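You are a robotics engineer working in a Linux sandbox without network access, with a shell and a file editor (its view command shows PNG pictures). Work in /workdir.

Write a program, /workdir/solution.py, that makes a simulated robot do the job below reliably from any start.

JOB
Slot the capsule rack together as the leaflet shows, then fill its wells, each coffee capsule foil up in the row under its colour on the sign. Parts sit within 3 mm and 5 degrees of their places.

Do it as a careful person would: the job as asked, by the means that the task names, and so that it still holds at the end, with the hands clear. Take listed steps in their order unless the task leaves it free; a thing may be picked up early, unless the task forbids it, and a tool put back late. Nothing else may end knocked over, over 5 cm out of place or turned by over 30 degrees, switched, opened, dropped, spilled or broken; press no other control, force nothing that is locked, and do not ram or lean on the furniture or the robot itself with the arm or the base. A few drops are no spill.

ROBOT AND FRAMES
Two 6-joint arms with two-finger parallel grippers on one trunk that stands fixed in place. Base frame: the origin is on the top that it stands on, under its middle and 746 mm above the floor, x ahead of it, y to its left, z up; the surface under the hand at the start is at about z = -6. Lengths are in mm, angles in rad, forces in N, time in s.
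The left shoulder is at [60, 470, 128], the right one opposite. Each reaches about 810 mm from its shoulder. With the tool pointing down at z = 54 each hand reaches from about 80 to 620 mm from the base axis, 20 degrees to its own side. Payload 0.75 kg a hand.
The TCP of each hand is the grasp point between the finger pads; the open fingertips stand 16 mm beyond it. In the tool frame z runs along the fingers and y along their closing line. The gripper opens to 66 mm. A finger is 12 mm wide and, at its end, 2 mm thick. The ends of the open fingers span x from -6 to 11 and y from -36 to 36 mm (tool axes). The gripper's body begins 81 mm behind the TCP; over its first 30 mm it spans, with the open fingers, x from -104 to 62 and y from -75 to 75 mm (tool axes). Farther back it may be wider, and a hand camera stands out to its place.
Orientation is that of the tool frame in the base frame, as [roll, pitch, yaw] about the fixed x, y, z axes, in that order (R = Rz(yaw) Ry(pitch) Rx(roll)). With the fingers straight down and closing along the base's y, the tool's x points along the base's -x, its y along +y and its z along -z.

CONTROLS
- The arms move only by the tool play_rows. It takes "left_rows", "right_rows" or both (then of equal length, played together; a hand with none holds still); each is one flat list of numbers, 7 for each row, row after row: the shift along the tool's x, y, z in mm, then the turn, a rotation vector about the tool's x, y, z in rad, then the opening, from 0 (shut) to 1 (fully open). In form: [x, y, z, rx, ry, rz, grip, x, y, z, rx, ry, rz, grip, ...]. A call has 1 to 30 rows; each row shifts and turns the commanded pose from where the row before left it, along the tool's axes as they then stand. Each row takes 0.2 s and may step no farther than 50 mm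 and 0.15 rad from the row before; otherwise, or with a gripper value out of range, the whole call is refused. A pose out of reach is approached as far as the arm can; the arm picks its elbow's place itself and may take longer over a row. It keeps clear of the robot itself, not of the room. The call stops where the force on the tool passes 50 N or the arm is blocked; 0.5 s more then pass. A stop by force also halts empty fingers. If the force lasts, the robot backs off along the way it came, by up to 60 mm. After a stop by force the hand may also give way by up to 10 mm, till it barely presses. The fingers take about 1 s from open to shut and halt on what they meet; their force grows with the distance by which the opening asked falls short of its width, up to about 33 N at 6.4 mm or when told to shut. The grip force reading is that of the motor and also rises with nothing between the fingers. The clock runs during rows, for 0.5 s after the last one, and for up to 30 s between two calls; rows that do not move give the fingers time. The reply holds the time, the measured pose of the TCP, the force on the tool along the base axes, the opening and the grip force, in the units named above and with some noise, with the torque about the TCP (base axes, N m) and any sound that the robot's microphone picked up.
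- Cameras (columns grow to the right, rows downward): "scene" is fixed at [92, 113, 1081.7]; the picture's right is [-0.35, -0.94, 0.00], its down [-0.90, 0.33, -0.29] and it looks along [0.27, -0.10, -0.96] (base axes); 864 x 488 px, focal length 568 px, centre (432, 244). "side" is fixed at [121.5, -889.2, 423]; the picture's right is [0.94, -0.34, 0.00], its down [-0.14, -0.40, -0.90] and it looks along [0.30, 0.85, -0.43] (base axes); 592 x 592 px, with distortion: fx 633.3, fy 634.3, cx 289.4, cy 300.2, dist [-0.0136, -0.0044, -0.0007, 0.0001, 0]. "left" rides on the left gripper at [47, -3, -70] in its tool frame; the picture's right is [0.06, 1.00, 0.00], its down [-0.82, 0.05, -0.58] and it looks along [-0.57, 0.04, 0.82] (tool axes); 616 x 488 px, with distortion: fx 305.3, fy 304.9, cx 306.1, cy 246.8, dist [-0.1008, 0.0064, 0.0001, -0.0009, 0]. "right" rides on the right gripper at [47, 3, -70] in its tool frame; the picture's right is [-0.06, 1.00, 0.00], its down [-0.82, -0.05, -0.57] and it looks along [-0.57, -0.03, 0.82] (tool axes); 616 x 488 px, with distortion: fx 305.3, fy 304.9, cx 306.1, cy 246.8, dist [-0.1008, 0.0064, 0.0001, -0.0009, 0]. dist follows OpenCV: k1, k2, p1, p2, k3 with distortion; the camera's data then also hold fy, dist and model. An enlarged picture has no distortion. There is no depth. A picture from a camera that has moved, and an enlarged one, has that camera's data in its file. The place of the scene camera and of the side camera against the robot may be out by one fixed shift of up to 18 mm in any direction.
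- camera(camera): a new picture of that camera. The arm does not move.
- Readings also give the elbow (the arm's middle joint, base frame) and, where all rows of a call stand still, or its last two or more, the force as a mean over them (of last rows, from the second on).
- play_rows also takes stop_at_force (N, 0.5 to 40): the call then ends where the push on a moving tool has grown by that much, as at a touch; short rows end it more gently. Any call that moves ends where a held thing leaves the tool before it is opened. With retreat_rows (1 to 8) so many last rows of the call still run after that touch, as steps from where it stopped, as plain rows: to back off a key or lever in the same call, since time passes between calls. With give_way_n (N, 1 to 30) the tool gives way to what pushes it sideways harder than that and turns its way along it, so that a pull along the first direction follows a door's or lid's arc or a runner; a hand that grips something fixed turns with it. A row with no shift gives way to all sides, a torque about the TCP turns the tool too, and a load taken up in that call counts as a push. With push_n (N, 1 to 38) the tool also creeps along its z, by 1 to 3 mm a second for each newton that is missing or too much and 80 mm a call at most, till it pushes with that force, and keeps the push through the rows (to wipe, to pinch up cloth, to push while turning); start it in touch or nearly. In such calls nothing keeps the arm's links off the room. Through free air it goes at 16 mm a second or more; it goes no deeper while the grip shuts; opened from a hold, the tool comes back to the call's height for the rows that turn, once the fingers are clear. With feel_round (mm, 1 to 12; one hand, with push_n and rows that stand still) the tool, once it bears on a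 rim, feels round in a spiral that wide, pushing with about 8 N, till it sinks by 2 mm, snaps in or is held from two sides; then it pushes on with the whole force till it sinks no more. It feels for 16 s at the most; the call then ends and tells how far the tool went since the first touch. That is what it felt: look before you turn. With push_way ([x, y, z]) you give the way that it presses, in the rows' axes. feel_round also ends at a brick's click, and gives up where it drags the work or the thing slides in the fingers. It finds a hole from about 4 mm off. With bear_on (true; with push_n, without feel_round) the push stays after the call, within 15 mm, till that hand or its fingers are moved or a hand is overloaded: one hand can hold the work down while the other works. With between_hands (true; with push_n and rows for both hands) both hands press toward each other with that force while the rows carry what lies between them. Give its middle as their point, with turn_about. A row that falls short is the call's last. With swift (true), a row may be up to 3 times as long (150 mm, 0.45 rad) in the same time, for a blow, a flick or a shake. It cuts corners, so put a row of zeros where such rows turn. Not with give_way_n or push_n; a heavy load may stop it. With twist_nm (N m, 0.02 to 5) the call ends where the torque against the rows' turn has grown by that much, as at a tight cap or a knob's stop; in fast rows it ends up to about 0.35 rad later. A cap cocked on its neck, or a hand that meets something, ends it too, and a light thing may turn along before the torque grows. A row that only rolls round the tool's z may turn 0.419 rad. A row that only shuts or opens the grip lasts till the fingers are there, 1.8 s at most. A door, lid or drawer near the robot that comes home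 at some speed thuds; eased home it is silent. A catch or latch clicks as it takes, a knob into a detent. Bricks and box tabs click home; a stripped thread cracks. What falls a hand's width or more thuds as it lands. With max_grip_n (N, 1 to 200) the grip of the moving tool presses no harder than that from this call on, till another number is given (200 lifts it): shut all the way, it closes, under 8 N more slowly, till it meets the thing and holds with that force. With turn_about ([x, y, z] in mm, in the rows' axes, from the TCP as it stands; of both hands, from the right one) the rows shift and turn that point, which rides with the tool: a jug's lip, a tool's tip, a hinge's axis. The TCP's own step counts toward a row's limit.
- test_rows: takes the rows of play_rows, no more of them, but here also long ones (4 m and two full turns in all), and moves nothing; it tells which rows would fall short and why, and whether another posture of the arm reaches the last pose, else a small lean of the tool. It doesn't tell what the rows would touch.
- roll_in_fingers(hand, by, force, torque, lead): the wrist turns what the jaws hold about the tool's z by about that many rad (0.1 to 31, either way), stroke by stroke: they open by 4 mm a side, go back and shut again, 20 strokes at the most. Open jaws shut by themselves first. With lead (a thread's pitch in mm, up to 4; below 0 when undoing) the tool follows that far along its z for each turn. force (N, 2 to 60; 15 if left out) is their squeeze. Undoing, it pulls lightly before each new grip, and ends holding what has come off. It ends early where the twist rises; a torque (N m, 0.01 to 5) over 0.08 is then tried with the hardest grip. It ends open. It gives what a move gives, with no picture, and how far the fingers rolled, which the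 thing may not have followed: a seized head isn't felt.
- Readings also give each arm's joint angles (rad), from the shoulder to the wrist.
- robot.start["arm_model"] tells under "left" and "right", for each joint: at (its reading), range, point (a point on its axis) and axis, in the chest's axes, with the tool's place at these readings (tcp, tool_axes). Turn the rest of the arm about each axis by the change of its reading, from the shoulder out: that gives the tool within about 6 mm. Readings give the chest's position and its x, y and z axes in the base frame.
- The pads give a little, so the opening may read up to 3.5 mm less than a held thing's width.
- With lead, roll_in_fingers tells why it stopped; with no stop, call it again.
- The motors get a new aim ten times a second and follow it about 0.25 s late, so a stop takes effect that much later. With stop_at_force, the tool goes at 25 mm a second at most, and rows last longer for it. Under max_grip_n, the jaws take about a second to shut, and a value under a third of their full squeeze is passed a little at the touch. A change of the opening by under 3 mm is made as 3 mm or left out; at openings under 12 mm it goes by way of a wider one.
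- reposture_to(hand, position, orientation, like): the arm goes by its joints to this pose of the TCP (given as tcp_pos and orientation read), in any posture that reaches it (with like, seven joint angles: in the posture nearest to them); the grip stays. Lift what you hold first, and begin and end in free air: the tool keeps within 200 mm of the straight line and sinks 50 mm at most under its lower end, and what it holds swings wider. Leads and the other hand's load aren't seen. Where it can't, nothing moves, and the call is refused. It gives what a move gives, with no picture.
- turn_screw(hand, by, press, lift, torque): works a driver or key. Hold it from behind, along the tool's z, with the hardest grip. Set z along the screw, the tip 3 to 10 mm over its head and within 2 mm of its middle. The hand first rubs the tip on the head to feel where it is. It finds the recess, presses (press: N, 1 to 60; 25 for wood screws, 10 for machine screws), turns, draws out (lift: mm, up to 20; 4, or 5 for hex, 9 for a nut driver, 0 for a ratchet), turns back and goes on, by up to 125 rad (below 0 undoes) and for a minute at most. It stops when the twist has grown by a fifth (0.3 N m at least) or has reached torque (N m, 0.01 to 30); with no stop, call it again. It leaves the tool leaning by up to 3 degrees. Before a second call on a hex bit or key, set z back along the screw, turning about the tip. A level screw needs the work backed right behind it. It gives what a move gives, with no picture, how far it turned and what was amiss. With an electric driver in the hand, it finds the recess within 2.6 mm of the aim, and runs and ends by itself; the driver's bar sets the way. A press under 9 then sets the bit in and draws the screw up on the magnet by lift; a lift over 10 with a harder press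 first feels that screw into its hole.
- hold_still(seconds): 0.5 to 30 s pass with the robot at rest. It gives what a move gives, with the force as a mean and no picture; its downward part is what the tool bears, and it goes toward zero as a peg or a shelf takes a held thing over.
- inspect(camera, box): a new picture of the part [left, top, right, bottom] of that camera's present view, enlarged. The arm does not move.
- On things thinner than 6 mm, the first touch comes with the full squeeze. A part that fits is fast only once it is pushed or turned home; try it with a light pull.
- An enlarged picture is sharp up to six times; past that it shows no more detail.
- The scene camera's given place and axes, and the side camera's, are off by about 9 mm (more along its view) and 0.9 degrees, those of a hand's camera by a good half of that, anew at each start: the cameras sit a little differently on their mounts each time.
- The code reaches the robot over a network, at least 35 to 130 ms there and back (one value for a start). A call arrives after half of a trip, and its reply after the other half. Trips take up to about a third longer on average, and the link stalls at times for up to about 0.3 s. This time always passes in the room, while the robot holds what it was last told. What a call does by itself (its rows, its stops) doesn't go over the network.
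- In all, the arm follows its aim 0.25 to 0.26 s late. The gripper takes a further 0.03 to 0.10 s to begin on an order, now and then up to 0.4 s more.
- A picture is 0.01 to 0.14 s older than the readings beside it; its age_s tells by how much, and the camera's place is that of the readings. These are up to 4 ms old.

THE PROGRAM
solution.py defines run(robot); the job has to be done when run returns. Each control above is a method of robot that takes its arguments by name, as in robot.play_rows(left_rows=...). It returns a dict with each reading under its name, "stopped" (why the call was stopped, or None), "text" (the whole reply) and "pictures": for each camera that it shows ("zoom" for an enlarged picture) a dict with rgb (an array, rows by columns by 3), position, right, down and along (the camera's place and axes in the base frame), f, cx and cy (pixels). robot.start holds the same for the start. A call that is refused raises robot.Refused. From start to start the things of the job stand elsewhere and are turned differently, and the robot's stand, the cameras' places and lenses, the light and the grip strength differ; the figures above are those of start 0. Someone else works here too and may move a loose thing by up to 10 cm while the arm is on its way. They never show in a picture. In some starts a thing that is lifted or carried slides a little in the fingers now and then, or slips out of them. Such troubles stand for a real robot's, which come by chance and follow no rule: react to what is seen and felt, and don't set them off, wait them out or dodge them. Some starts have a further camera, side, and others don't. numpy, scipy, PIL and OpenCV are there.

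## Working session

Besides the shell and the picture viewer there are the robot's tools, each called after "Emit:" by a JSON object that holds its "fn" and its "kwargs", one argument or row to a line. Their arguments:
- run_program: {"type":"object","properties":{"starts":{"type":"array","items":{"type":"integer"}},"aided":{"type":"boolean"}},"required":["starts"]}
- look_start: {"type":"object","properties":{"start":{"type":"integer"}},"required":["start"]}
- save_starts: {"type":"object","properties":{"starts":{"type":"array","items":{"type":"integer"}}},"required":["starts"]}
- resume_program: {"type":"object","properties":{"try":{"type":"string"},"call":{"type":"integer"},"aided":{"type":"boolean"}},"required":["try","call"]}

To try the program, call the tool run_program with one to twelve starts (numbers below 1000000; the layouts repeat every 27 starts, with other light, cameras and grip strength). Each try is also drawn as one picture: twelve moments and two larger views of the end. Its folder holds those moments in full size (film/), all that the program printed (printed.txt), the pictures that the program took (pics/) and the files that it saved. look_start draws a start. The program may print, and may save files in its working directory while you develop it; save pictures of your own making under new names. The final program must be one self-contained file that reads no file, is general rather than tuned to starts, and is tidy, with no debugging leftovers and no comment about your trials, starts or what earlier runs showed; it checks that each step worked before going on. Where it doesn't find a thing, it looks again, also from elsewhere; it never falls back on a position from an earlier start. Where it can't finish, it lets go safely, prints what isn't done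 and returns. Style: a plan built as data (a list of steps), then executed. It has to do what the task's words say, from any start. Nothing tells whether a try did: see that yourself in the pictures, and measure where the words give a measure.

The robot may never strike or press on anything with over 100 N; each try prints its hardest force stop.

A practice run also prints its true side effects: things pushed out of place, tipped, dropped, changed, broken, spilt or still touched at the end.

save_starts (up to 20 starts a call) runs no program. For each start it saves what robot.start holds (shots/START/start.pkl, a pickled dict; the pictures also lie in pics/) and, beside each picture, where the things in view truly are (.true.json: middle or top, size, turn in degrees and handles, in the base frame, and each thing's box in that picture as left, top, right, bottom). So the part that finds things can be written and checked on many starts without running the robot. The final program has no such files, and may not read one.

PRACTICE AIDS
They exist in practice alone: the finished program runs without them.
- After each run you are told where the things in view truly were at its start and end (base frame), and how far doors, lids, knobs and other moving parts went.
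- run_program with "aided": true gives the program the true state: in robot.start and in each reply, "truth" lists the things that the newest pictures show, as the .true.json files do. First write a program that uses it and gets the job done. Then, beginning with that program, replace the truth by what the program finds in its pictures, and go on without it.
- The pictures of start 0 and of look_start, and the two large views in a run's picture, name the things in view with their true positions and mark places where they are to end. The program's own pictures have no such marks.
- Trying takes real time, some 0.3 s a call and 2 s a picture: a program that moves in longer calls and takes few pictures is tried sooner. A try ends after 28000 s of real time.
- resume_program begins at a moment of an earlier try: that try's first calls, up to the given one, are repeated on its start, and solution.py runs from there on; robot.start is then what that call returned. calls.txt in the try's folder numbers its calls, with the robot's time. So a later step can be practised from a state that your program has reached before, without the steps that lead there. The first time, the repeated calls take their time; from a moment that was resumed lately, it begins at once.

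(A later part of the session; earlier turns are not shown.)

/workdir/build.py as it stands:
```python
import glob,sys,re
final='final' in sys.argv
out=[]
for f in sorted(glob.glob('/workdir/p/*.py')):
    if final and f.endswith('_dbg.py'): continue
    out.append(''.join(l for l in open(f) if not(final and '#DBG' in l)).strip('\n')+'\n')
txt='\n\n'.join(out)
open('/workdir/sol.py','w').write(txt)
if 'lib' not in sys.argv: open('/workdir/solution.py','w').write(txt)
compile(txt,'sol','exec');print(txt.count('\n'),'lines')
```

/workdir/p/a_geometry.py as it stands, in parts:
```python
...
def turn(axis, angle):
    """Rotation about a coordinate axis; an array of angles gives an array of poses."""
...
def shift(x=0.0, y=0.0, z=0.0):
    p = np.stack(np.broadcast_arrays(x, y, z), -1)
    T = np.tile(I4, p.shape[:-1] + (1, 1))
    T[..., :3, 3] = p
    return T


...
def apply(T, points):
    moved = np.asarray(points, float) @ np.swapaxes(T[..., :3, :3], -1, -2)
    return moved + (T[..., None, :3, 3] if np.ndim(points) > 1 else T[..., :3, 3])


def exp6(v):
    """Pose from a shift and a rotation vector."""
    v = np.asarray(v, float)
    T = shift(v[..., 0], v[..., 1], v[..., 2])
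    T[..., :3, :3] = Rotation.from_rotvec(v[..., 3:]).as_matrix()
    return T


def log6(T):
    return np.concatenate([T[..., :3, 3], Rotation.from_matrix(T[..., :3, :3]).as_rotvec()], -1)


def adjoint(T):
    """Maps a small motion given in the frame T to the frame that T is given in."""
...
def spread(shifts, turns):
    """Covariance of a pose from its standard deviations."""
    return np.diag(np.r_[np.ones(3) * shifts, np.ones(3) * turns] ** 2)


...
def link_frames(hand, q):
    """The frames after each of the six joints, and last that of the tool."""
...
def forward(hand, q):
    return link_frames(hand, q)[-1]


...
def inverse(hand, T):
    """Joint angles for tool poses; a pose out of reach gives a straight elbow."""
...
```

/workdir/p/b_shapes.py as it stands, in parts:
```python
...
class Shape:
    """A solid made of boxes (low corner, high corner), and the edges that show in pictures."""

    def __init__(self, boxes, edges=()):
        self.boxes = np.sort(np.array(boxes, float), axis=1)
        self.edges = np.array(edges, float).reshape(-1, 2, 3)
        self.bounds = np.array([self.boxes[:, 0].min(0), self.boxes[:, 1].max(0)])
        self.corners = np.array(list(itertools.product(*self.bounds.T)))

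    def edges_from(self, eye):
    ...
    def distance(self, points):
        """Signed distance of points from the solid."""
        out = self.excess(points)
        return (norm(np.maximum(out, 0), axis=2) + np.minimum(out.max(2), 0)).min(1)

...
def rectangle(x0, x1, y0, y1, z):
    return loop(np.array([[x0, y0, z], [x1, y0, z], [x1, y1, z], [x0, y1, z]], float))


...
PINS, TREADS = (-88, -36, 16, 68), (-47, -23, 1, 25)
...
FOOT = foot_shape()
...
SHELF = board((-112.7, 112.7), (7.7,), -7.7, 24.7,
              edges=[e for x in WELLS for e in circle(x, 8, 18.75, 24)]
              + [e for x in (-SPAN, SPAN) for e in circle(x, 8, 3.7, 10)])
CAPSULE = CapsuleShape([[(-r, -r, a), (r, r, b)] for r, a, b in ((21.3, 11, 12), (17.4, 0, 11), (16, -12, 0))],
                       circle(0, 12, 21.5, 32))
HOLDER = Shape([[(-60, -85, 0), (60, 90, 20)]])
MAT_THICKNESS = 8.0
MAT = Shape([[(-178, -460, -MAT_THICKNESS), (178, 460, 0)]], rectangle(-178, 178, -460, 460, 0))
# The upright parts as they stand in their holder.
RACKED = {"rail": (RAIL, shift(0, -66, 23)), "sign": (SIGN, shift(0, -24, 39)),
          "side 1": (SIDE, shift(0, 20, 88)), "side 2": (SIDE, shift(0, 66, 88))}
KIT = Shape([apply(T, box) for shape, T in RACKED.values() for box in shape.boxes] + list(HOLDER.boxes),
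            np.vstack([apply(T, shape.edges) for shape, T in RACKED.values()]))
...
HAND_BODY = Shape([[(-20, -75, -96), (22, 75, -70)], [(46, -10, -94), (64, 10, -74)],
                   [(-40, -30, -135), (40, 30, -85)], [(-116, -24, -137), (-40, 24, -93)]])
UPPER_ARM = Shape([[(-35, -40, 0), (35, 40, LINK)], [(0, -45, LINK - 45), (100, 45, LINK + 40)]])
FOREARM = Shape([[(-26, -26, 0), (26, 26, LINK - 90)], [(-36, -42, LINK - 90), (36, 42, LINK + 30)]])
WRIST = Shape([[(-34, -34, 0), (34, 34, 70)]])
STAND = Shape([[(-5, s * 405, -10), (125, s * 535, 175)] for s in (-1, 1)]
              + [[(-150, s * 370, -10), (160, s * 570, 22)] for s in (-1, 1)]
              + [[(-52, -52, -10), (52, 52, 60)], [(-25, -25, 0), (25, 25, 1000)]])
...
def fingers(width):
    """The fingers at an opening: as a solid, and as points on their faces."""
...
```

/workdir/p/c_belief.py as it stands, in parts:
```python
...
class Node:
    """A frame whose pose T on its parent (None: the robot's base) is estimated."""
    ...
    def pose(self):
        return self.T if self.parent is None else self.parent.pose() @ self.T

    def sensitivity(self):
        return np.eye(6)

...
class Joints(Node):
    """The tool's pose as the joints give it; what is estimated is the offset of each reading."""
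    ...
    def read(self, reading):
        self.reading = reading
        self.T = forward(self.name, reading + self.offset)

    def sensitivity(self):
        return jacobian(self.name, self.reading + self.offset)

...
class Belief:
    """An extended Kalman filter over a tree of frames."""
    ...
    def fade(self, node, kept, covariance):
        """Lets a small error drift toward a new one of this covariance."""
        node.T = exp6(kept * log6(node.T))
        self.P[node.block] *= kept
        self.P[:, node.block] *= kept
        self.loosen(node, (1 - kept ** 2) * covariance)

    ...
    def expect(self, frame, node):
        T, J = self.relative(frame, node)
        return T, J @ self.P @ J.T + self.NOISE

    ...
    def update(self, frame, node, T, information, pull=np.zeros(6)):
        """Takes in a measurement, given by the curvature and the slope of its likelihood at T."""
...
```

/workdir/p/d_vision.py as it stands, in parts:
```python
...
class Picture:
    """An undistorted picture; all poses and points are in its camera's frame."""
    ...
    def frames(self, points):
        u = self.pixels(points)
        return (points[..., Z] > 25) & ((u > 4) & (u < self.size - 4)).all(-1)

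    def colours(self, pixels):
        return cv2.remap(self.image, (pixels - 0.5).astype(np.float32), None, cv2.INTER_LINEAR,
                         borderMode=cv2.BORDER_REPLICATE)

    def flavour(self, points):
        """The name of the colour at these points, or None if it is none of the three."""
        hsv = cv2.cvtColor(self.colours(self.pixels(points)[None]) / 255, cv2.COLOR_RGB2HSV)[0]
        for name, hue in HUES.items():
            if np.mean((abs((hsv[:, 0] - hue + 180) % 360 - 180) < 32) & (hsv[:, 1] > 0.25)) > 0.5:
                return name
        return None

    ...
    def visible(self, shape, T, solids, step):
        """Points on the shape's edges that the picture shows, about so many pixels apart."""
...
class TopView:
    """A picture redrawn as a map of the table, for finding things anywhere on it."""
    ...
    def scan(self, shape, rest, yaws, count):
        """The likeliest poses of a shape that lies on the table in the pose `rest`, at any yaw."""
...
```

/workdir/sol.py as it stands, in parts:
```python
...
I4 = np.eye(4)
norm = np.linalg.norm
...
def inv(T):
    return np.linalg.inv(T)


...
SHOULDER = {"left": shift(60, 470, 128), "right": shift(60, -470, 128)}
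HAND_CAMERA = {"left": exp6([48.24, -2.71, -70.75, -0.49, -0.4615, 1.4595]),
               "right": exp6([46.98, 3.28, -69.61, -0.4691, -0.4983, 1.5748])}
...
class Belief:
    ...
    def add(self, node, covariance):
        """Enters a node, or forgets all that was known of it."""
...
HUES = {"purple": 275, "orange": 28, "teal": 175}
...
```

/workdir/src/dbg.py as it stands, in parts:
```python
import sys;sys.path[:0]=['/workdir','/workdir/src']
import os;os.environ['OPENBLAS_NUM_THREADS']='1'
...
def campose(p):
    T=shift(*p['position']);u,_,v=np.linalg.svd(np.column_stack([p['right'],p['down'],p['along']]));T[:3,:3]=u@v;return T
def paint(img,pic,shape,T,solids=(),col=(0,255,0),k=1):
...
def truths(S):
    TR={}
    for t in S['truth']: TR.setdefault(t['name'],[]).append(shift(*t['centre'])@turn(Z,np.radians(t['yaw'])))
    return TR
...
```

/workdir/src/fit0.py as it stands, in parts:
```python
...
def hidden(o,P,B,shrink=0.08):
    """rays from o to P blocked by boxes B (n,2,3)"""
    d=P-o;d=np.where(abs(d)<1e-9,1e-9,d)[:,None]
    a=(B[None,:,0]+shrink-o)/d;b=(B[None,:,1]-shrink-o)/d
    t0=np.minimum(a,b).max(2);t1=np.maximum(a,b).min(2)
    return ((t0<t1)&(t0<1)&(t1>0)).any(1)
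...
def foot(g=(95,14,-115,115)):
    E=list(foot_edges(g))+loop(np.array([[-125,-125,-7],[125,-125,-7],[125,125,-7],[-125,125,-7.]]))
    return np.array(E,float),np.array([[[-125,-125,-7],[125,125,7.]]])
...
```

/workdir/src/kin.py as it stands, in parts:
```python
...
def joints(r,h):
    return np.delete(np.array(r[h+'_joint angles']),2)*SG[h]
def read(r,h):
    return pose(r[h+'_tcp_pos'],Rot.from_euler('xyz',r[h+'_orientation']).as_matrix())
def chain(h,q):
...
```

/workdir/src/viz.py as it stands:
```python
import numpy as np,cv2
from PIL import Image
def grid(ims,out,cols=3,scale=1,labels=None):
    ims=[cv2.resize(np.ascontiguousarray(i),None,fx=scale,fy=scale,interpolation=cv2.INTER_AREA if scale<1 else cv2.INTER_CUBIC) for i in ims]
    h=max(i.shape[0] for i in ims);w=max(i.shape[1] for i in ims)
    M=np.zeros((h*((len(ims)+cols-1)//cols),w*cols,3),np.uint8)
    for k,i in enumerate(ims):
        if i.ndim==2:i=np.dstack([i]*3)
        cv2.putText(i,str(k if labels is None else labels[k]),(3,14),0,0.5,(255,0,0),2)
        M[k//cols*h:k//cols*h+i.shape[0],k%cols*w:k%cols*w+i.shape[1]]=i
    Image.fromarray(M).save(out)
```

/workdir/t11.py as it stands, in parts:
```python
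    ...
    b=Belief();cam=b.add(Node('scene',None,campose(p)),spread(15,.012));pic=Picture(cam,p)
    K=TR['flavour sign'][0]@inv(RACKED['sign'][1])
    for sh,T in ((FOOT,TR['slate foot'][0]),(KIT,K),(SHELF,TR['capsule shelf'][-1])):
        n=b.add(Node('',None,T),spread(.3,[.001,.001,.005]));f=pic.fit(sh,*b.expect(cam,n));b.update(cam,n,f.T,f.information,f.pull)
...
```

```bash
cd /workdir && python - <<'E'
s=open('p/b_shapes.py').read()
s=s.replace('''HOLDER = Shape([[(-60, -85, 0), (60, 90, 20)]])
MAT_THICKNESS = 8.0
MAT = Shape([[(-178, -460, -MAT_THICKNESS), (178, 460, 0)]], rectangle(-178, 178, -460, 460, 0))
''','''HOLDER = Shape([[(-60, -85, 0), (60, 88, 19.7)]], rectangle(-60, 60, -85, 88, 19.7))
MAT_THICKNESS = 8.0
MAT = Shape([[(-185, -437, -MAT_THICKNESS), (185, 437, 0)]], rectangle(-184.6, 184.6, -437, 437, 0))
# The table under the mat, and the room to keep out of behind it, where the leaflet leans back.
TABLE = Shape([[(-900, -1200, -100), (900, 1200, -MAT_THICKNESS)]])
BACKDROP = Shape([[(200 + 0.3 * z, -900, z), (900, 100, z + 40)] for z in range(0, 320, 40)])
''')
open('p/b_shapes.py','w').write(s)
E
cat > p/e_arm.py <<'E'
# --------------------------------------------------------------------------------------- arm

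class Trouble(Exception):
    """A step did not work out; it is tried again from what is seen then."""


class Camera(Node):
    def __init__(self, name, parent, T, data, most_zoom):
        super().__init__(name, parent, T)
        self.f, self.centre = data["f"], np.array([data["cx"], data["cy"]])
        self.size = np.array(data["rgb"].shape[1::-1], float)
        self.bulge = data.get("dist", (0, 0))[:2]
        self.most_zoom = most_zoom

    def box_around(self, points):
        """The part of the view that shows these points of the room."""
        seen = apply(inv(self.pose()), points)
        flat = np.clip(seen[:, :2] / np.maximum(seen[:, 2:], 10), -1.5, 1.5)
        r2 = (flat ** 2).sum(1, keepdims=True)
        pixels = np.clip(flat * (1 + r2 * self.bulge[0] + r2 ** 2 * self.bulge[1]) * self.f + self.centre, 0, self.size)
        half = self.size / 2 * np.clip((np.ptp(pixels, axis=0) / self.size).max() * 1.1, 1 / self.most_zoom, 1)
        middle = np.clip((pixels.min(0) + pixels.max(0)) / 2, half, self.size - half)
        return np.r_[middle - half, middle + half].tolist()


def given_pose(data):
    T = shift(*data["position"])
    T[:3, :3] = Rotation.from_matrix(np.column_stack([data["right"], data["down"], data["along"]])).as_matrix()
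    return T


class Lead:
    """Learns how far each joint has to be told beyond its aim, against its weight and its friction."""

    def __init__(self, hand):
        self.hand = hand
        # For each joint: constant, by own torque, by direction, by both of these, by a load's torque.
        self.gains = np.array([[0, 0, 3, 0, 0], [-4, -3.5, 11, 1, -12], [-2, -1, 6, 0, -12]] + [[0, 0, 4, 0, -80]] * 3) / 1e3
        doubt = np.array([[2, 0, 2, 0, 0], [8, 2, 5, 1, 6], [6, 2, 4, 1, 6]] + [[3, 15, 2, 5, 50]] * 3) / 1e3
        self.P = np.array([np.diag(row ** 2) for row in doubt])

    def features(self, q, ways, load):
        _, upper, fore, wrist, _, _, tool = frames = link_frames(self.hand, q)
        pivots = np.array([T[:3, 3] for T in frames[:6]])
        axes = np.array([T[:3, k] for T, k in zip(frames, (Z, Y, Y, Z, Y, Z))])

        def torque(mass, point, joints):
            return np.cross(axes, pivots - point)[:, Z] * mass * 9.81e-3 * (np.arange(6) < joints)

        own = (torque(0.8, apply(upper, [30, 0, 150]), 2) + torque(0.8, apply(fore, [0, 0, 150]), 3)
               + torque(0.7, apply(tool, [10, 0, -130]), 6))
        return np.c_[np.ones(6), own, ways, ways * abs(own), torque(load[0], apply(tool, load[1]), 6)]

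    def predict(self, q, ways, load):
        return (self.features(q, ways, load) * self.gains).sum(1)

    def learn(self, q, ways, load, lead, travel):
        for j, x in enumerate(self.features(q, ways, load)):
            self.P[j, 0, 0] += 1e-6 * (0.1 + min(abs(travel).max() * 6, 2))
            if ways[j] * travel[j] > 0.0015 or ways[j] * (lead[j] - x @ self.gains[j]) > 0:
                gain = self.P[j] @ x / (x @ self.P[j] @ x + 0.002 ** 2)
                self.gains[j] += gain * np.clip(lead[j] - x @ self.gains[j], -0.015, 0.015)
                self.P[j] -= np.outer(gain, x @ self.P[j])


class Arm:
    """One arm with its gripper and camera. Joint angles q are the true ones, not the readings."""
    FULL_OPENING = 66.0
    WOBBLE = spread(0.4, 0.002)
    JOINT_SETS = np.array(list(itertools.product((0, 1), repeat=6))[1:], float)
    LANDING = np.array([1.2, 1.5, 2.2, 2.2, 2.5, 2.2]) / 1e3

    def __init__(self, robot, hand, belief):
        self.robot, self.hand, self.belief = robot, hand, belief
        self.joints = belief.add(Joints(hand), np.diag([0.025, 0.01, 0.01, 0.045, 0.045, 0.045]) ** 2)
        self.tool = belief.add(Node(hand + " hand", self.joints, I4), self.WOBBLE)
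        self.camera = belief.add(Camera(hand, self.tool, HAND_CAMERA[hand], robot.start["pictures"][hand], 3),
                                 spread(4, 0.007))
        self.lead, self.load = Lead(hand), (0.0, np.zeros(3))
        self.note(robot.start)
        self.opening, self.last_seen_at = self.width, self.q
        self.command, self.ways = None, np.zeros(6)

    @property
    def q(self):
        return self.joints.reading + self.joints.offset

    def note(self, reply):
        T = shift(*reply[self.hand + "_tcp_pos"])
        T[:3, :3] = Rotation.from_euler("xyz", reply[self.hand + "_orientation"]).as_matrix()
        self.joints.read(inverse(self.hand, T))
        self.width = reply[self.hand + "_gripper_width"]
        self.reply = reply  #DBG

    def age(self):
        """What the joint offsets don't explain changes with the posture."""
        self.belief.fade(self.tool, np.exp(-norm(self.q - self.last_seen_at)), self.WOBBLE)
        self.last_seen_at = self.q

    def joints_for(self, T):
        return inverse(self.hand, T @ inv(self.tool.T))

    def solids(self, q=None, width=None):
        _, upper, fore, _, wrist, _, tool = link_frames(self.hand, self.q if q is None else q)
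        tool = tool @ self.tool.T
        return [(tool, fingers(round(self.width if width is None else width))[0]), (tool, HAND_BODY),
                (wrist, WRIST), (fore, FOREARM), (upper, UPPER_ARM)]

    def take_command(self):
        """Rows only give steps, so the commanded pose is first set to a known one."""
        self.command = forward(self.hand, self.joints.reading + self.lead.predict(self.q, np.zeros(6), self.load))
        self.note(self.robot.reposture_to(hand=self.hand, position=self.command[:3, 3].tolist(),
                                          orientation=Rotation.from_matrix(self.command[:3, :3]).as_euler("xyz").tolist()))

    def play(self, postures, ways, free=True, **options):
        """One row for each posture, with the joints' lead for the ways that they go."""
        if self.command is None:
            self.take_command()
        before = self.q
        told = np.array([q - self.joints.offset + self.lead.predict(q, w, self.load) for q, w in zip(postures, ways)])
        rows = []
        for T in forward(self.hand, told):
            step = log6(inv(self.command) @ T)
            parts = int(max(norm(step[:3]) / 49, norm(step[3:]) / 0.148)) + 1
            for a, b in itertools.pairwise(exp6(np.linspace(0, step, parts + 1))):
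                rows.append([*log6(inv(a) @ b).tolist(), min(self.opening / self.FULL_OPENING, 1.0)])
            self.command = T
        for first in range(0, len(rows), 30):
            reply = self.robot.play_rows(**{self.hand + "_rows": sum(rows[first:first + 30], [])}, **options)
            self.note(reply)
            if reply["stopped"]:
                log("STOP", reply["text"])  #DBG
                self.command = None
                raise Trouble(f"the {self.hand} arm was stopped: {reply['stopped']}")
        self.ways = ways[-1]
        trace(self, postures[-1], before, told[-1], free, len(rows))  #DBG
        if free:
            if abs(self.q - postures[-1]).max() > 0.09:
                self.command = None
                raise Trouble(f"the {self.hand} arm did not get where it was sent")
            self.lead.learn(self.q, self.ways, self.load, told[-1] - self.joints.reading, self.q - before)

    def follow(self, postures, **options):
        steps = np.diff(postures, axis=0, prepend=[self.q])
        self.play(postures, np.sign(steps) * (abs(steps) > 1e-5), **options)

    def travel(self, corners):
        """Goes by the joints through these postures, easing off at each."""
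        postures = []
        for a, b in itertools.pairwise([self.q, *corners]):
            path = forward(self.hand, np.linspace(a, b, 9))
            steps = log6(inv(path[:-1]) @ path[1:])
            rows = int(8 * max(norm(steps[:, :3], axis=1).max() / 42, norm(steps[:, 3:], axis=1).max() / 0.135))
            share = np.cumsum([0.5] + [1] * rows + [0.5, 0.15])
            postures += list(a + np.outer(share / share[-1], b - a))
        self.follow(postures)

    def glide(self, T, step=12.0, **options):
        """Takes the tool along a straight line, so many mm a row."""
        start = self.tool.pose()
        move = log6(inv(start) @ T)
        rows = int(max(norm(move[:3]) / step, norm(move[3:]) / 0.08)) + 1
        self.follow(self.joints_for(start @ exp6(np.linspace(0, move, rows + 1)[1:])), **options)

    def miss(self, node, goal, tolerance):
        """How far a frame that rides on the tool is from its goal, in units of the tolerance."""
        return log6(inv(node.pose()) @ goal) / tolerance

    def steer(self, node, goal, tolerance, tries=8):
        """Nudges a frame on the tool to its goal. Each joint that moves lands a little off, so few are moved."""
        for _ in range(tries):
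            error = self.miss(node, goal, tolerance)
            if norm(error) < 1:
                break
            J = adjoint(inv(node.pose()) @ self.joints.T) @ self.joints.sensitivity() / np.c_[tolerance]
            used = J * self.JOINT_SETS[:, None]
            steps = np.linalg.solve(used.swapaxes(1, 2) @ used + np.eye(6) / 0.1 ** 2, (error @ used)[..., None])
            cost = ((error - (used @ steps)[..., 0]) ** 2).sum(1) + ((used * self.LANDING) ** 2).sum((1, 2))
            self.follow([self.q + steps[cost.argmin(), :, 0]])
        log("   steer", _, self.miss(node, goal, 1) * U)  #DBG

    def grip(self, opening, force=200):
        """Sets the fingers while the arm stands."""
        self.opening = opening
        if self.command is None:
            self.take_command()
        row = [0.0] * 6 + [min(opening / self.FULL_OPENING, 1.0)]
        self.note(self.robot.play_rows(**{self.hand + "_rows": row * 2}, max_grip_n=force))
        log("   grip", opening, "->", self.width, self.reply[self.hand + "_grip_force"], self.reply["stopped"])  #DBG
E
cat > p/f_world.py <<'E'
# ------------------------------------------------------------------------------------- world

class World:
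    """All that is known of the table, and the looking that keeps it up to date."""
    MATCH = 0.42
    SURE = 0.55

    def __init__(self, robot):
        self.robot, self.belief = robot, Belief()
        self.arms = [Arm(robot, hand, self.belief) for hand in SHOULDER]
        scene = robot.start["pictures"]["scene"]
        self.scene = self.belief.add(Camera("scene", None, given_pose(scene), scene, 6), spread(14, 0.013))
        self.ground = self.belief.add(Node("top of the mat", None, shift(z=2)), spread((0, 0, 9), 0))
        self.mat, self.holder = Node("mat", None, I4, MAT), Node("holder", None, I4, KIT)
        self.foot = Node("foot", None, I4, FOOT)
        self.parts = [Node(name, None, I4, shape) for name, (shape, _) in RACKED.items()]
        self.parts += [Node(f"shelf {k + 1}", None, I4, SHELF) for k in range(len(PINS))]
        for colour, k in itertools.product(HUES, range(len(PINS))):
            self.parts.append(Node(f"{colour} capsule {k + 1}", None, I4, CAPSULE))
            self.parts[-1].colour = colour
        self.fitted = []
        self.sharpest = {}
        self.record = None

    @property
    def things(self):
        """Everything whose place is known."""
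        return [thing for thing in (self.foot, self.holder, *self.parts) if thing.parent is not None]

    def other(self, arm):
        return self.arms[arm is self.arms[0]]

    def held_by(self, arm):
        return next((part for part in self.parts if part.parent is arm.tool), None)

    def solids(self, without=()):
        solids = [(I4, STAND)] + [(thing.pose(), thing.shape) for thing in self.things if thing not in without]
        return solids + [solid for arm in self.arms if arm not in without for solid in arm.solids()]

    def loosen(self, thing, covariance):
        self.belief.loosen(thing, covariance)
        self.sharpest.pop(thing, None)

    def photograph(self, camera, points=None):
        box = [0, 0, *camera.size.tolist()] if points is None else camera.box_around(points)
        data = self.robot.inspect(camera=camera.name, box=box)["pictures"]["zoom"]
        for arm in self.arms:
            if camera is arm.camera:
                arm.joints.read(inverse(arm.hand, given_pose(data) @ inv(HAND_CAMERA[arm.hand])))
            arm.age()
        shot(self, camera, data)  #DBG
        return Picture(camera, data)

    def match(self, picture, thing, slack=spread(0.25, 0.002)):
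        expected, covariance = self.belief.expect(picture.camera, thing)
        back = inv(picture.camera.pose())
        solids = [(back @ T, shape) for T, shape in self.solids([thing])]
        return picture.fit(thing.shape, expected, covariance + slack, solids)

    def accept(self, picture, thing, fit):
        """Takes in a fit, unless it only repeats what the fixed camera has shown before."""
        expected, covariance = self.belief.expect(picture.camera, thing)
        jump = log6(inv(expected) @ fit.T)
        surprise = jump @ np.linalg.solve(covariance + spread(0.25, 0.003), jump)
        seen(self, picture, thing, fit, jump, surprise)  #DBG
        if surprise > 30:
            self.loosen(thing, np.outer(jump, jump) + np.diag(jump ** 2) / 4)
        if picture.camera is self.scene and all(thing.parent is not arm.tool for arm in self.arms):
            if picture.f < 1.3 * self.sharpest.get(thing, 0):
                return
            self.sharpest[thing] = picture.f
        self.belief.update(picture.camera, thing, fit.T, fit.information, fit.pull)
        if self.record is not None:
            self.record.append(([arm.joints.reading for arm in self.arms], picture.camera, thing, fit))

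    def measure(self, picture, thing):
        """True if the thing is where it is thought to be or near it, False if not, None if it is hidden."""
        fit = self.match(picture, thing)
        if not fit.count:
            return None
        if fit.score < self.SURE:
            wider = self.match(picture, thing, spread(4, np.minimum(4 / np.ptp(thing.shape.bounds, axis=0)[[1, 0, 0]], 0.08)))
            if wider.score > max(self.SURE, fit.score + 0.2) and wider.count > 40:
                fit = wider
        if fit.score < self.MATCH:
            seen(self, picture, thing, fit, None, 0)  #DBG
            return False if fit.count > 30 else None
        self.accept(picture, thing, fit)
        return True

    def look(self, camera, things, also=(), margin=12.0):
        """Measures things in a new picture framed on them; `also` are measured where they show in it."""
        points = np.vstack([apply(t.pose(), t.shape.corners + margin * np.sign(t.shape.corners)) for t in things])
        picture = self.photograph(camera, points)
        return {thing: self.measure(picture, thing) for thing in dict.fromkeys([*also, *things])}

    def lay(self, thing, T):
        """Supposes a thing to lie at about this place: on the mat, beside it or across its edge."""
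        T = inv(self.ground.T) @ T
        corners = apply(T, thing.shape.corners)
        T[Z, 3] -= corners[:, Z].min()
        height, tilt = 0.5, 0.004 if thing.shape in (FOOT, KIT, HOLDER) else 0.02
        if self.mat.parent is not None:
            out = (abs(apply(inv(self.mat.T), corners)) - MAT.bounds[1])[:, :2].max(1)
            if out.min() > 3:
                T[Z, 3] -= MAT_THICKNESS
            elif out.mean() > -8:
                T[Z, 3] -= 3
                height, tilt = 3, 0.2
        upright = adjoint(shift(*-T[:3, 3]) @ T).T
        doubt = upright @ spread((5, 5, height), (tilt, tilt, 0.03)) @ upright.T
        thing.parent, thing.T = self.ground, T
        self.belief.add(thing, doubt)
        self.sharpest.pop(thing, None)

    def has_colour(self, picture, thing, fit):
        ring = apply(turn(Z, np.arange(24) * np.pi / 12), [14, 0, 6])
        return thing.colour is None or picture.flavour(apply(fit.T, ring)) == thing.colour

    def find(self, things):
        """Searches the whole table for these things; gives those that weren't found."""
        for thing in things:
            thing.parent = None
        picture = self.photograph(self.scene)
        top = TopView(picture, self.ground.T[Z, 3])

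        @functools.cache
        def places(shape):
            sweep = {CAPSULE: 0.01, KIT: 2 * np.pi}.get(shape, np.pi)
            count = {CAPSULE: 45, SHELF: 14}.get(shape, 3)
            return top.scan(shape, shift(z=-shape.bounds[0, Z]), np.arange(0, sweep, 0.045), count)

        def first_sight(thing, T):
            middle = apply(T, thing.shape.bounds.mean(0))
            if any(other.shape.distance(apply(inv(other.pose()), [middle]))[0] < 8 for other in self.things):
                return 0.0, T
            self.lay(thing, T)
            fit = self.match(picture, thing)
            thing.parent = None
            return fit.score * self.has_colour(picture, thing, fit), T

        for thing in things:
            ranked = sorted((first_sight(thing, T) for T in places(thing.shape)), key=lambda pair: -pair[0])
            for score, T in ranked[:3]:
                if score > self.SURE and self.confirm(thing, T):
                    break
        return [thing for thing in things if thing.parent is None]

    def confirm(self, thing, T):
        """Checks a supposed place in an enlarged picture."""
        self.lay(thing, T)
        close = self.photograph(self.scene, apply(T, thing.shape.corners + 20 * np.sign(thing.shape.corners)))
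        fit = self.match(close, thing)
        if fit.score < self.MATCH or not self.has_colour(close, thing, fit):
            seen(self, close, thing, fit, None, 0)  #DBG
            thing.parent = None
            return False
        if thing is self.foot:
            lettering = np.array([[(x, y, 7) for x in range(-45, 46, 3)] for y in range(-120, -98, 2)], float)
            front, back = (close.colours(close.pixels(apply(fit.T, lettering * (1, s, 1)))).std() for s in (1, -1))
            if back > front:
                self.lay(thing, T @ turn(Z, np.pi))
                fit = self.match(close, thing)
        self.accept(close, thing, fit)
        return True

    def find_mat(self):
        picture = self.photograph(self.scene)
        T = TopView(picture, self.ground.T[Z, 3]).scan(MAT, I4, np.arange(-0.6, 0.6, 0.01), 1)[0]
        self.mat.parent, self.mat.T = self.ground, inv(self.ground.T) @ T
        self.belief.add(self.mat, spread((30, 30, 0), (0, 0, 0.02)))
        fit = self.match(picture, self.mat)
        if fit.score < self.MATCH:
            self.mat.parent = None
            raise Trouble("the mat wasn't found")
        self.belief.update(self.scene, self.mat, fit.T, np.diag([1, 0.05, 0, 0, 0, 1e5]))

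    def unpack_holder(self):
        """From here on, each part in the holder is followed by itself."""
        self.holder.shape = HOLDER
        for part in self.parts[:len(RACKED)]:
            part.parent, part.T = self.holder, RACKED[part.name][1]
            self.belief.add(part, spread((2, 0.5, 0.3), (0.015, 0.002, 0.004)))

    def replay(self, prior):
        """Takes the recorded measurements in anew, now that the large errors are known."""
        record, self.record = self.record, None
        present = [arm.joints.reading for arm in self.arms]
        self.belief.P = prior
        for readings, camera, thing, fit in record:
            for arm, reading in zip(self.arms, readings):
                arm.joints.read(reading)
                arm.age()
            self.belief.update(camera, thing, fit.T, fit.information, fit.pull)
        for arm, reading in zip(self.arms, present):
            arm.joints.read(reading)
E
cat > p/z_dbg.py <<'E'
import os, pickle, time
np.set_printoptions(precision=1, suppress=True, linewidth=200)
U = np.array([1, 1, 1, 1e3, 1e3, 1e3])
DBG = dict(f=None, n=0, img=None, t=0.0, dir=None, save=True)
def _p(name):
    if DBG['dir'] is None: DBG['dir'] = os.getcwd()
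    return os.path.join(DBG['dir'], name)
def log(*a):
    if not DBG['save']:
        if DBG.get('echo'): print(*a)
        return
    with open(_p('log.txt'), 'a') as f: print('%6.1f' % DBG['t'], *a, file=f)
def trace(arm, target, before, told, free, n):
    DBG['t'] = arm.reply['time']
    if not DBG['save']: return
    extra = [l for l in arm.reply['text'].split('\n') if not l.startswith(('time', 'left', 'right', 'chest'))]
    if extra: log('TEXT', extra)
    with open(_p('trace.pkl'), 'ab') as f: pickle.dump((DBG['t'], arm.hand, target, before, arm.q, told - arm.joints.reading, arm.ways, free, n, arm.load, arm.width, arm.reply[arm.hand + '_force']), f)
def flush():
    if DBG['img'] is not None and DBG['save']:
        os.makedirs(_p('o'), exist_ok=True)
        cv2.imwrite(_p('o/%03d.jpg' % DBG['n']), DBG['img'][..., ::-1], [cv2.IMWRITE_JPEG_QUALITY, 92, cv2.IMWRITE_JPEG_SAMPLING_FACTOR, 0x111111])
def shot(world, camera, data):
    flush(); DBG['n'] += 1; DBG['img'] = np.array(data['rgb']).copy()
def seen(world, pic, thing, fit, jump, surprise):
    log('     #%d' % DBG['n'], pic.camera.name, thing.name, '%.2f/%d' % (fit.score, fit.count), 'REJECT' if jump is None else jump * U, '%.0f' % surprise + '!' * int(surprise > 30))
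    if DBG['img'] is None: return
    back = inv(pic.camera.pose())
    P = pic.visible(thing.shape, fit.T, [(back @ T, s) for T, s in world.solids([thing])], 3)[0]
    for u in pic.pixels(apply(fit.T, P)).astype(int): DBG['img'][u[1], u[0]] = (255, 0, 0) if jump is None else (0, 255, 0)
E
python build.py lib
cat > t13.py <<'E'
import sys;sys.path.insert(0,'/workdir/src')
from dbg import *
DBG['save']=False
class Fake:
    def __init__(s,S): s.start=S;s.next=None
    def inspect(s,camera,box): return {'pictures':{'zoom':s.next.pop(0)}}
for s in (3,6,9,12,29,35):
    D,L,S=data(s);TR=truths(S);r=Fake(S);w=World(r);g=lambda t:[d['p'] for d in D if d['tag']==t]
    for a in w.arms: a.joints.read(np.array([1.4 if a.hand=='left' else -1.4,-.2,1.5,0,1.7,0]))
    DBG['echo']=s==3
    r.next=g('all')+g('footz');w.find([w.foot]);r.next=g('all')+g('holder');w.find([w.holder]);r.next=g('all');w.find_mat()
    w.record=[];P0=w.belief.P.copy();N=int(sys.argv[1])
    for a in w.arms:
        for d in [d for d in D if d['tag']=='foot' and d['h']==a.hand][:N]:
            r.next=[d['p']];w.look(a.camera,[w.foot])
        a.joints.read(np.array([1.4 if a.hand=='left' else -1.4,-.2,1.5,0,1.7,0]))
    print(s,'pre ',log6(inv(TR['slate foot'][0])@w.foot.pose())*U)
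    w.replay(P0);DBG['echo']=False
    print(s,'foot',log6(inv(TR['slate foot'][0])@w.foot.pose())*U,np.sqrt(np.diag(w.belief.expect(None,w.foot)[1]))*U,'kit',log6(inv(TR['flavour sign'][0])@w.holder.pose()@RACKED['sign'][1])*U)
    for a in w.arms:
        E=[]
        for d in [d for d in D if d['tag']=='foot' and d['h']==a.hand][N:]:
            r.next=[d['p']];pic=w.photograph(a.camera);f=w.match(pic,w.foot,spread(3,.02));E.append(log6(inv(w.belief.expect(a.camera,w.foot)[0])@f.T)*U)
        print('  ',a.hand,'rms',np.sqrt((np.array(E)**2).mean(0)),'off',a.joints.offset*1e3,'mount',log6(inv(HAND_CAMERA[a.hand])@a.camera.T)*U)
        a.joints.read(np.array([1.4 if a.hand=='left' else -1.4,-.2,1.5,0,1.7,0]))
E
python t13.py 8
```

```text
1060 lines
     #2 scene foot 0.79/537 [ 0.96 43.05 -0.31  3.03 -4.   -6.78] 7
     #4 scene holder 0.87/670 [  1.2    1.79  -1.57  -5.95  -4.18 -22.51] 2
     #6 left foot 0.89/416 [-2.53 52.31  0.2  64.64 -1.39  1.61] 15
     #7 left foot 0.77/446 [ -4.92  12.88   0.27  -4.75 -10.62  -0.47] 9
     #14 right foot 0.68/424 [ -2.37  32.05  -9.39  -7.96  11.43 -41.67] 11
     #15 right foot 0.55/505 [-10.33   0.09  -2.78  -5.32  -5.97   4.63] 10
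     #16 right foot 0.71/448 [ 5.26  8.4  -3.41 -4.48 -2.52 -2.9 ] 46!
     #17 right foot 0.62/637 [-10.27   0.17   1.23  -5.4   -1.68   8.63] 27
     #18 right foot 0.89/248 [-3.12 -4.5   1.7  -6.01 -2.93  7.31] 22
3 pre  [  0.12 -15.01   6.57  -7.48   0.43  -1.07]
3 foot [ -2.13 -12.66   5.61  -8.06   0.83  -3.19] [1.17 1.41 1.65 2.28 2.37 3.73] kit [ -3.28 -12.43   6.72  -3.32  -0.15  -4.5 ]
   left rms [0. 0. 0. 0. 0. 0.] off [  9.69  -3.9   11.14 -29.51  42.07 -21.76] mount [ 0.48  4.25 -7.15  6.62  3.    1.58]
   right rms [0. 0. 0. 0. 0. 0.] off [ 22.29   4.6   -8.56  -8.88   4.71 -33.29] mount [  6.43   3.56 -11.95   5.02   2.42  -1.8 ]
6 pre  [-2.85 -0.28  1.41 -1.12  2.98  1.38]
6 foot [-2.69  0.65  1.35 -0.31  3.13  0.9 ] [0.91 1.25 0.94 1.95 1.86 2.19] kit [-3.47 -1.31  0.92  4.51  4.19 -0.04]
   left rms [2.   0.96 0.59 4.29 2.44 0.82] off [ 15.67  -0.78   8.23 -30.53  -8.94  48.7 ] mount [ 1.7   1.09 -0.09  7.33 -7.9  -4.48]
   right rms [0.57 0.42 0.83 1.83 1.62 1.34] off [ 10.15  -3.17  -0.02  -1.61 -27.53 -11.41] mount [ 0.45 -4.28  1.09  1.45 -4.27 -3.85]
9 pre  [-2.77  2.02  1.13 -1.24  1.8  -3.45]
9 foot [-2.16  1.89  1.42 -1.2   1.54 -3.04] [1.01 0.78 0.84 1.68 1.6  1.83] kit [ 2.33  5.58  1.09  2.66  2.37 -0.29]
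   left rms [0.32 0.6  0.58 1.88 1.38 1.27] off [-15.47   2.84  -8.72  31.33 -13.53 -31.14] mount [-2.11 -0.17 14.52  0.8   3.76  2.94]
   right rms [0.2  0.45 0.47 1.61 0.84 1.51] off [-11.43  -4.41   0.95  13.56   6.15  13.57] mount [-3.51  1.79 -3.61 -0.36  1.55  2.06]
12 pre  [-4.45  2.98 -2.95 -2.86 -0.85  1.12]
12 foot [-4.11  2.41 -3.61 -3.66 -1.89  1.75] [1.42 1.49 1.43 1.99 2.21 2.91] kit [ 3.43  5.42 -4.61  1.54  6.04 -3.13]
   left rms [0.35 0.55 1.04 3.47 1.58 2.56] off [-11.39   8.99   0.18  13.56 -34.62  83.15] mount [ 4.33 -1.6  -2.16  2.92  1.1   2.73]
   right rms [0. 0. 0. 0. 0. 0.] off [-44.16  -9.33  16.3   93.9    0.35 -67.44] mount [-0.26 -0.28 -8.23 10.69  5.19  1.6 ]
29 pre  [  2.54   0.25   4.11   5.06  -1.38 -14.98]
29 foot [  3.76  -1.16   4.56   4.2   -2.87 -16.55] [1.16 1.24 1.2  2.19 1.97 2.37] kit [  4.23   4.     3.29   3.04   6.13 -17.29]
   left rms [0.4  0.4  0.97 1.93 1.18 1.23] off [-22.78  -2.04  -6.29  28.77 -18.01  32.64] mount [ 1.19 -3.85  8.82  0.73  0.69  1.23]
   right rms [0. 0. 0. 0. 0. 0.] off [-33.58  -4.1  -10.19  55.76  55.85   5.87] mount [ 2.11  2.95 -4.83 -0.32 -0.12 -1.03]
35 pre  [  0.66  -3.2    0.94  -0.7   -2.54 -11.55]
35 foot [  0.46  -2.28   0.77   0.2   -1.98 -11.86] [0.57 0.74 0.67 1.56 1.62 1.76] kit [  1.46  -2.01  -0.05   4.03   5.9  -12.18]
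   left rms [0.22 0.42 0.22 1.24 0.68 0.77] off [-10.06  -0.04  -1.03  21.25   8.22   6.47] mount [ 0.4   1.61  4.84 -7.85  2.62  1.8 ]
   right rms [0.34 0.21 0.35 1.28 0.64 1.05] off [-15.35  -3.68  -0.23  39.42  24.29  20.35] mount [-1.45 -0.92 12.75  1.36  4.73  3.9 ]
```

```bash
cd /workdir && cat > t14.py <<'E'
import sys;sys.path.insert(0,'/workdir/src')
from dbg import *
from scipy.optimize import least_squares
np.set_printoptions(precision=1,formatter={'float':lambda x:'%.1f'%x})
if not os.path.exists('v/fits.pkl'):
    O={}
    for r,s in [('007',s) for s in (3,6,9,12,29,35)]+[('005',3),('005',16)]:
        D,L,S=data(s,r);F=truths(S)['slate foot'][0]
        for d in D:
            if d['tag']!='foot':continue
            h=d['cam'];pic=Picture(None,d['p']);T=inv(campose(d['p']))@F;A=adjoint(inv(T))
            f=pic.fit(FOOT,T,A@spread(10,.05)@A.T,own(h));f=pic.fit(FOOT,f.T,spread(2,.01),own(h))
            if f.score>.5:O.setdefault(s,[]).append(dict(h=h,q=inverse(h,campose(d['p'])@inv(HAND_CAMERA[h])),qc=inverse(h,d['cmd']),T=f.T,H=f.information,F=F))
    pickle.dump(O,open('v/fits.pkl','wb'))
O=pickle.load(open('v/fits.pkl','rb'))
def solve(V,mode):
    Ls={h:[np.array([f(o) for o in V if o['h']==h]) for f in (lambda o:o['q'],lambda o:o['T'],lambda o:np.linalg.cholesky(np.linalg.inv(np.linalg.inv(o['H'])+spread(.1,.0005))).T,lambda o:Lead(h).features(o['q'],np.zeros(6),(0,np.zeros(3)))[:,1],lambda o:o['qc']-o['q'])] for h in SHOULDER}
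    def res(x,raw=False):
        R=[];F=V[0]['F']@exp6(x[:6]/U)
        for k,h in enumerate(SHOULDER):
            y=x[6+18*k:24+18*k];q,T,L,g,ld=Ls[h];q=q+y[:6]/1e3;e=y[12:];B=I4
            if mode=='flex': q=q+g*e/1e3*[0,.2,.2,3,3,3]
            if mode=='lash': q=q+np.tanh(g/.03)*e/1e3
            if mode=='gain': q=q+(q-q.mean(0))*e/1e3
            if mode=='lead': q=q+ld*e/20
            if mode=='base': B=SHOULDER[h]@exp6(e/U)@inv(SHOULDER[h])
            R.append(np.einsum('nij,nj->ni',L,log6(inv(T)@inv(B@forward(h,q)@HAND_CAMERA[h]@exp6(y[6:12]/U))@F)))
        R=np.vstack(R).ravel()
        return R if raw else np.r_[R,x/np.r_[.3,.3,.3,.3,.3,5,([50]*6+[6]*3+[10]*3+[8]*6)*2]]
    x=least_squares(res,np.zeros(42),loss='soft_l1').x
    return x,np.sqrt(np.mean(np.minimum(res(x,1)**2,16)))
for s,V in O.items():
    for mode in ('none','flex','lash','gain','lead','base'):
        x,r=solve(V,mode);print(s,len(V),mode,'%.2f'%r,*((x[:6],x[6:12],x[12:18],x[24:30],x[30:36]) if mode=='none' else (x[18:24],x[36:])))
E
python t14.py
```

```text
3 80 none 1.31 [-0.9 -3.6 -1.5 -5.1 0.3 7.4] [18.2 3.6 0.5 -23.2 40.7 -22.6] [2.0 -0.1 -0.5 5.7 1.6 -0.2] [10.0 1.9 4.5 -10.3 -12.4 -54.3] [5.6 -1.3 -7.9 0.5 2.1 -1.0]
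3 80 flex 1.26 [-0.0 -1.1 -4.8 -2.3 -2.2 1.1] [-0.0 0.3 -4.9 -0.9 -0.9 -0.1]
3 80 lash 1.29 [0.0 3.6 0.0 -0.1 -0.1 -0.2] [-0.0 0.0 0.1 -0.1 -0.2 -0.1]
3 80 gain 1.27 [-1.7 -0.7 -0.7 1.3 1.0 -0.2] [-1.5 -0.1 -0.6 0.3 0.7 0.1]
3 80 lead 1.29 [0.2 -0.0 0.2 1.1 1.0 0.1] [0.1 0.2 0.2 -0.2 0.1 0.4]
3 80 base 1.25 [7.0 1.6 -0.4 -2.0 -7.9 0.2] [0.2 0.6 0.4 -0.1 -5.2 0.1]
6 28 none 1.15 [-0.7 3.2 -0.1 -0.3 -0.2 0.0] [17.5 -6.4 9.4 -30.0 -10.9 49.0] [2.6 -0.2 4.1 9.3 -11.1 -4.2] [5.2 1.7 -2.2 -2.0 -26.5 -15.3] [0.7 -3.8 0.3 1.5 -5.0 -4.3]
6 28 flex 1.02 [-0.0 0.3 1.5 -2.2 -1.6 0.3] [0.0 0.7 1.4 0.4 -0.4 1.7]
6 28 lash 1.10 [-0.0 0.4 0.2 -0.6 -0.1 0.0] [-0.0 0.0 -0.0 0.4 0.1 0.2]
6 28 gain 1.01 [-0.6 0.1 -0.3 2.4 1.2 0.1] [-0.8 -1.0 -2.0 -0.5 -0.7 0.0]
6 28 lead 1.09 [0.4 -0.2 -0.5 1.0 -0.0 0.2] [-0.5 0.2 -0.2 -1.1 -0.1 -0.7]
6 28 base 0.91 [-2.3 0.5 -0.0 -2.5 -3.9 0.4] [-2.9 -1.1 -0.3 -0.4 0.8 0.1]
9 28 none 1.24 [-1.1 1.6 0.3 -0.0 -0.2 -2.2] [-15.4 5.6 -9.5 30.0 -12.4 -31.6] [-2.2 0.1 13.8 0.5 4.1 1.7] [-10.2 -1.9 -0.3 14.1 7.3 13.9] [-3.4 1.7 -3.8 -1.0 1.3 2.1]
9 28 flex 1.20 [0.0 1.3 12.5 -0.3 -1.6 -2.6] [0.0 0.1 0.7 -0.5 -1.0 2.7]
9 28 lash 1.22 [-0.0 0.1 -0.2 -0.0 -0.4 -0.3] [0.0 -0.0 -0.0 -0.1 -0.3 0.4]
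9 28 gain 1.23 [4.5 0.8 0.4 -1.1 -0.9 0.2] [-3.2 -2.3 -2.4 -0.1 -2.2 0.1]
9 28 lead 1.21 [-0.1 0.4 -0.4 -0.6 1.1 -0.6] [0.0 0.1 0.2 0.1 -0.2 -0.1]
9 28 base 1.17 [-2.0 1.6 -1.1 -1.8 -3.6 -0.3] [-0.4 0.9 -0.4 1.9 0.6 -0.2]
12 28 none 1.70 [-4.7 -0.8 -0.8 0.1 0.6 -0.3] [-5.9 3.4 1.0 13.7 -32.0 89.7] [4.7 -0.6 -3.6 3.6 0.4 1.8] [-34.8 -0.9 1.8 85.9 -1.2 -57.1] [2.6 0.2 -10.4 4.0 -1.1 -3.2]
12 28 flex 1.51 [-0.0 1.6 -5.7 -2.6 -3.0 -1.2] [0.0 3.4 10.3 -1.5 -2.5 -0.6]
12 28 lash 1.68 [-0.0 0.1 0.0 0.0 -0.2 -0.4] [0.0 -0.0 0.0 -0.2 0.1 -0.0]
12 28 gain 1.44 [0.5 1.8 -0.4 2.4 5.2 0.2] [1.7 4.1 0.4 1.3 3.3 0.1]
12 28 lead 1.58 [2.1 0.2 0.4 3.1 2.9 0.9] [0.9 0.4 -0.4 -0.0 0.1 -0.7]
12 28 base 1.36 [-2.8 2.4 1.3 -3.0 -3.0 -0.3] [-2.8 -4.1 2.0 4.6 -1.1 -0.7]
29 28 none 1.62 [2.5 0.0 3.3 6.0 -1.0 -19.4] [-19.6 -4.0 -2.7 28.9 -19.8 38.3] [1.0 -3.4 9.4 2.4 1.3 2.3] [-31.4 -11.1 -1.5 52.3 48.7 10.1] [2.2 0.9 -2.5 -2.1 -0.2 -0.0]
29 28 flex 1.51 [0.0 0.0 4.9 1.0 -0.9 -3.6] [-0.0 0.5 -7.5 -0.4 -1.9 1.1]
29 28 lash 1.60 [0.0 -0.1 -0.1 0.2 -0.4 -0.5] [0.0 -0.2 -0.1 0.1 -0.7 0.1]
29 28 gain 1.47 [-1.0 -1.5 -1.1 -1.9 -0.7 0.0] [-7.9 -4.6 -7.4 -1.5 -5.8 0.1]
29 28 lead 1.50 [-0.1 0.5 0.4 -1.4 0.4 -0.9] [-0.2 0.8 0.5 -1.3 -0.1 -1.5]
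29 28 base 1.36 [-4.1 -1.8 -0.6 4.6 5.0 -0.2] [6.5 -2.3 0.2 4.2 13.9 -0.5]
35 28 none 1.31 [-0.1 -1.0 -0.0 0.3 -0.9 -13.5] [-7.7 0.9 -1.4 21.4 7.9 10.1] [0.3 1.5 5.5 -7.3 2.9 2.5] [-16.4 -1.8 -2.6 38.9 24.1 20.3] [-1.7 -1.3 13.2 0.9 5.2 4.9]
35 28 flex 1.18 [0.0 -1.0 -2.6 -1.1 -1.6 0.9] [-0.0 -1.3 11.0 -1.6 -4.2 1.2]
35 28 lash 1.29 [0.0 -0.1 -0.0 -0.3 -0.3 -0.0] [-0.0 -0.0 -0.1 -0.1 -1.7 -0.3]
35 28 gain 1.17 [0.0 -2.2 -1.8 1.1 1.5 -0.1] [-3.7 -4.2 -3.7 0.8 -1.9 -0.0]
35 28 lead 1.22 [-1.2 -0.3 -0.3 0.1 0.6 -0.5] [0.9 0.5 1.8 1.9 2.8 0.9]
35 28 base 1.13 [-1.2 -2.1 0.5 2.7 -2.0 -0.0] [6.1 -2.7 0.2 1.4 5.7 -0.2]
16 52 none 1.79 [7.6 -5.2 1.2 -0.2 -0.0 -17.8] [1.2 1.9 -3.2 -41.6 -57.9 33.2] [-4.1 1.0 -5.8 -5.4 -3.1 -0.1] [-12.5 -2.8 0.5 -7.6 2.9 30.7] [-3.3 -1.0 1.2 3.2 2.5 3.7]
16 52 flex 1.78 [-0.0 -1.3 -4.8 -0.2 -0.6 -0.9] [-0.0 0.4 3.2 0.4 0.2 -0.7]
16 52 lash 1.77 [-0.0 0.5 -0.1 0.5 -0.0 -0.7] [0.0 -0.1 0.0 0.0 0.0 -0.3]
16 52 gain 1.69 [12.2 5.3 5.5 -0.3 0.1 1.6] [-0.1 -1.1 -1.1 -0.4 -1.0 0.1]
16 52 lead 1.73 [2.4 1.2 0.6 -1.5 0.7 -0.6] [0.6 0.1 0.3 -0.2 0.3 -1.1]
16 52 base 1.74 [-12.4 1.5 -1.5 0.3 -3.0 0.3] [0.8 0.4 -1.3 0.9 2.7 0.0]
```

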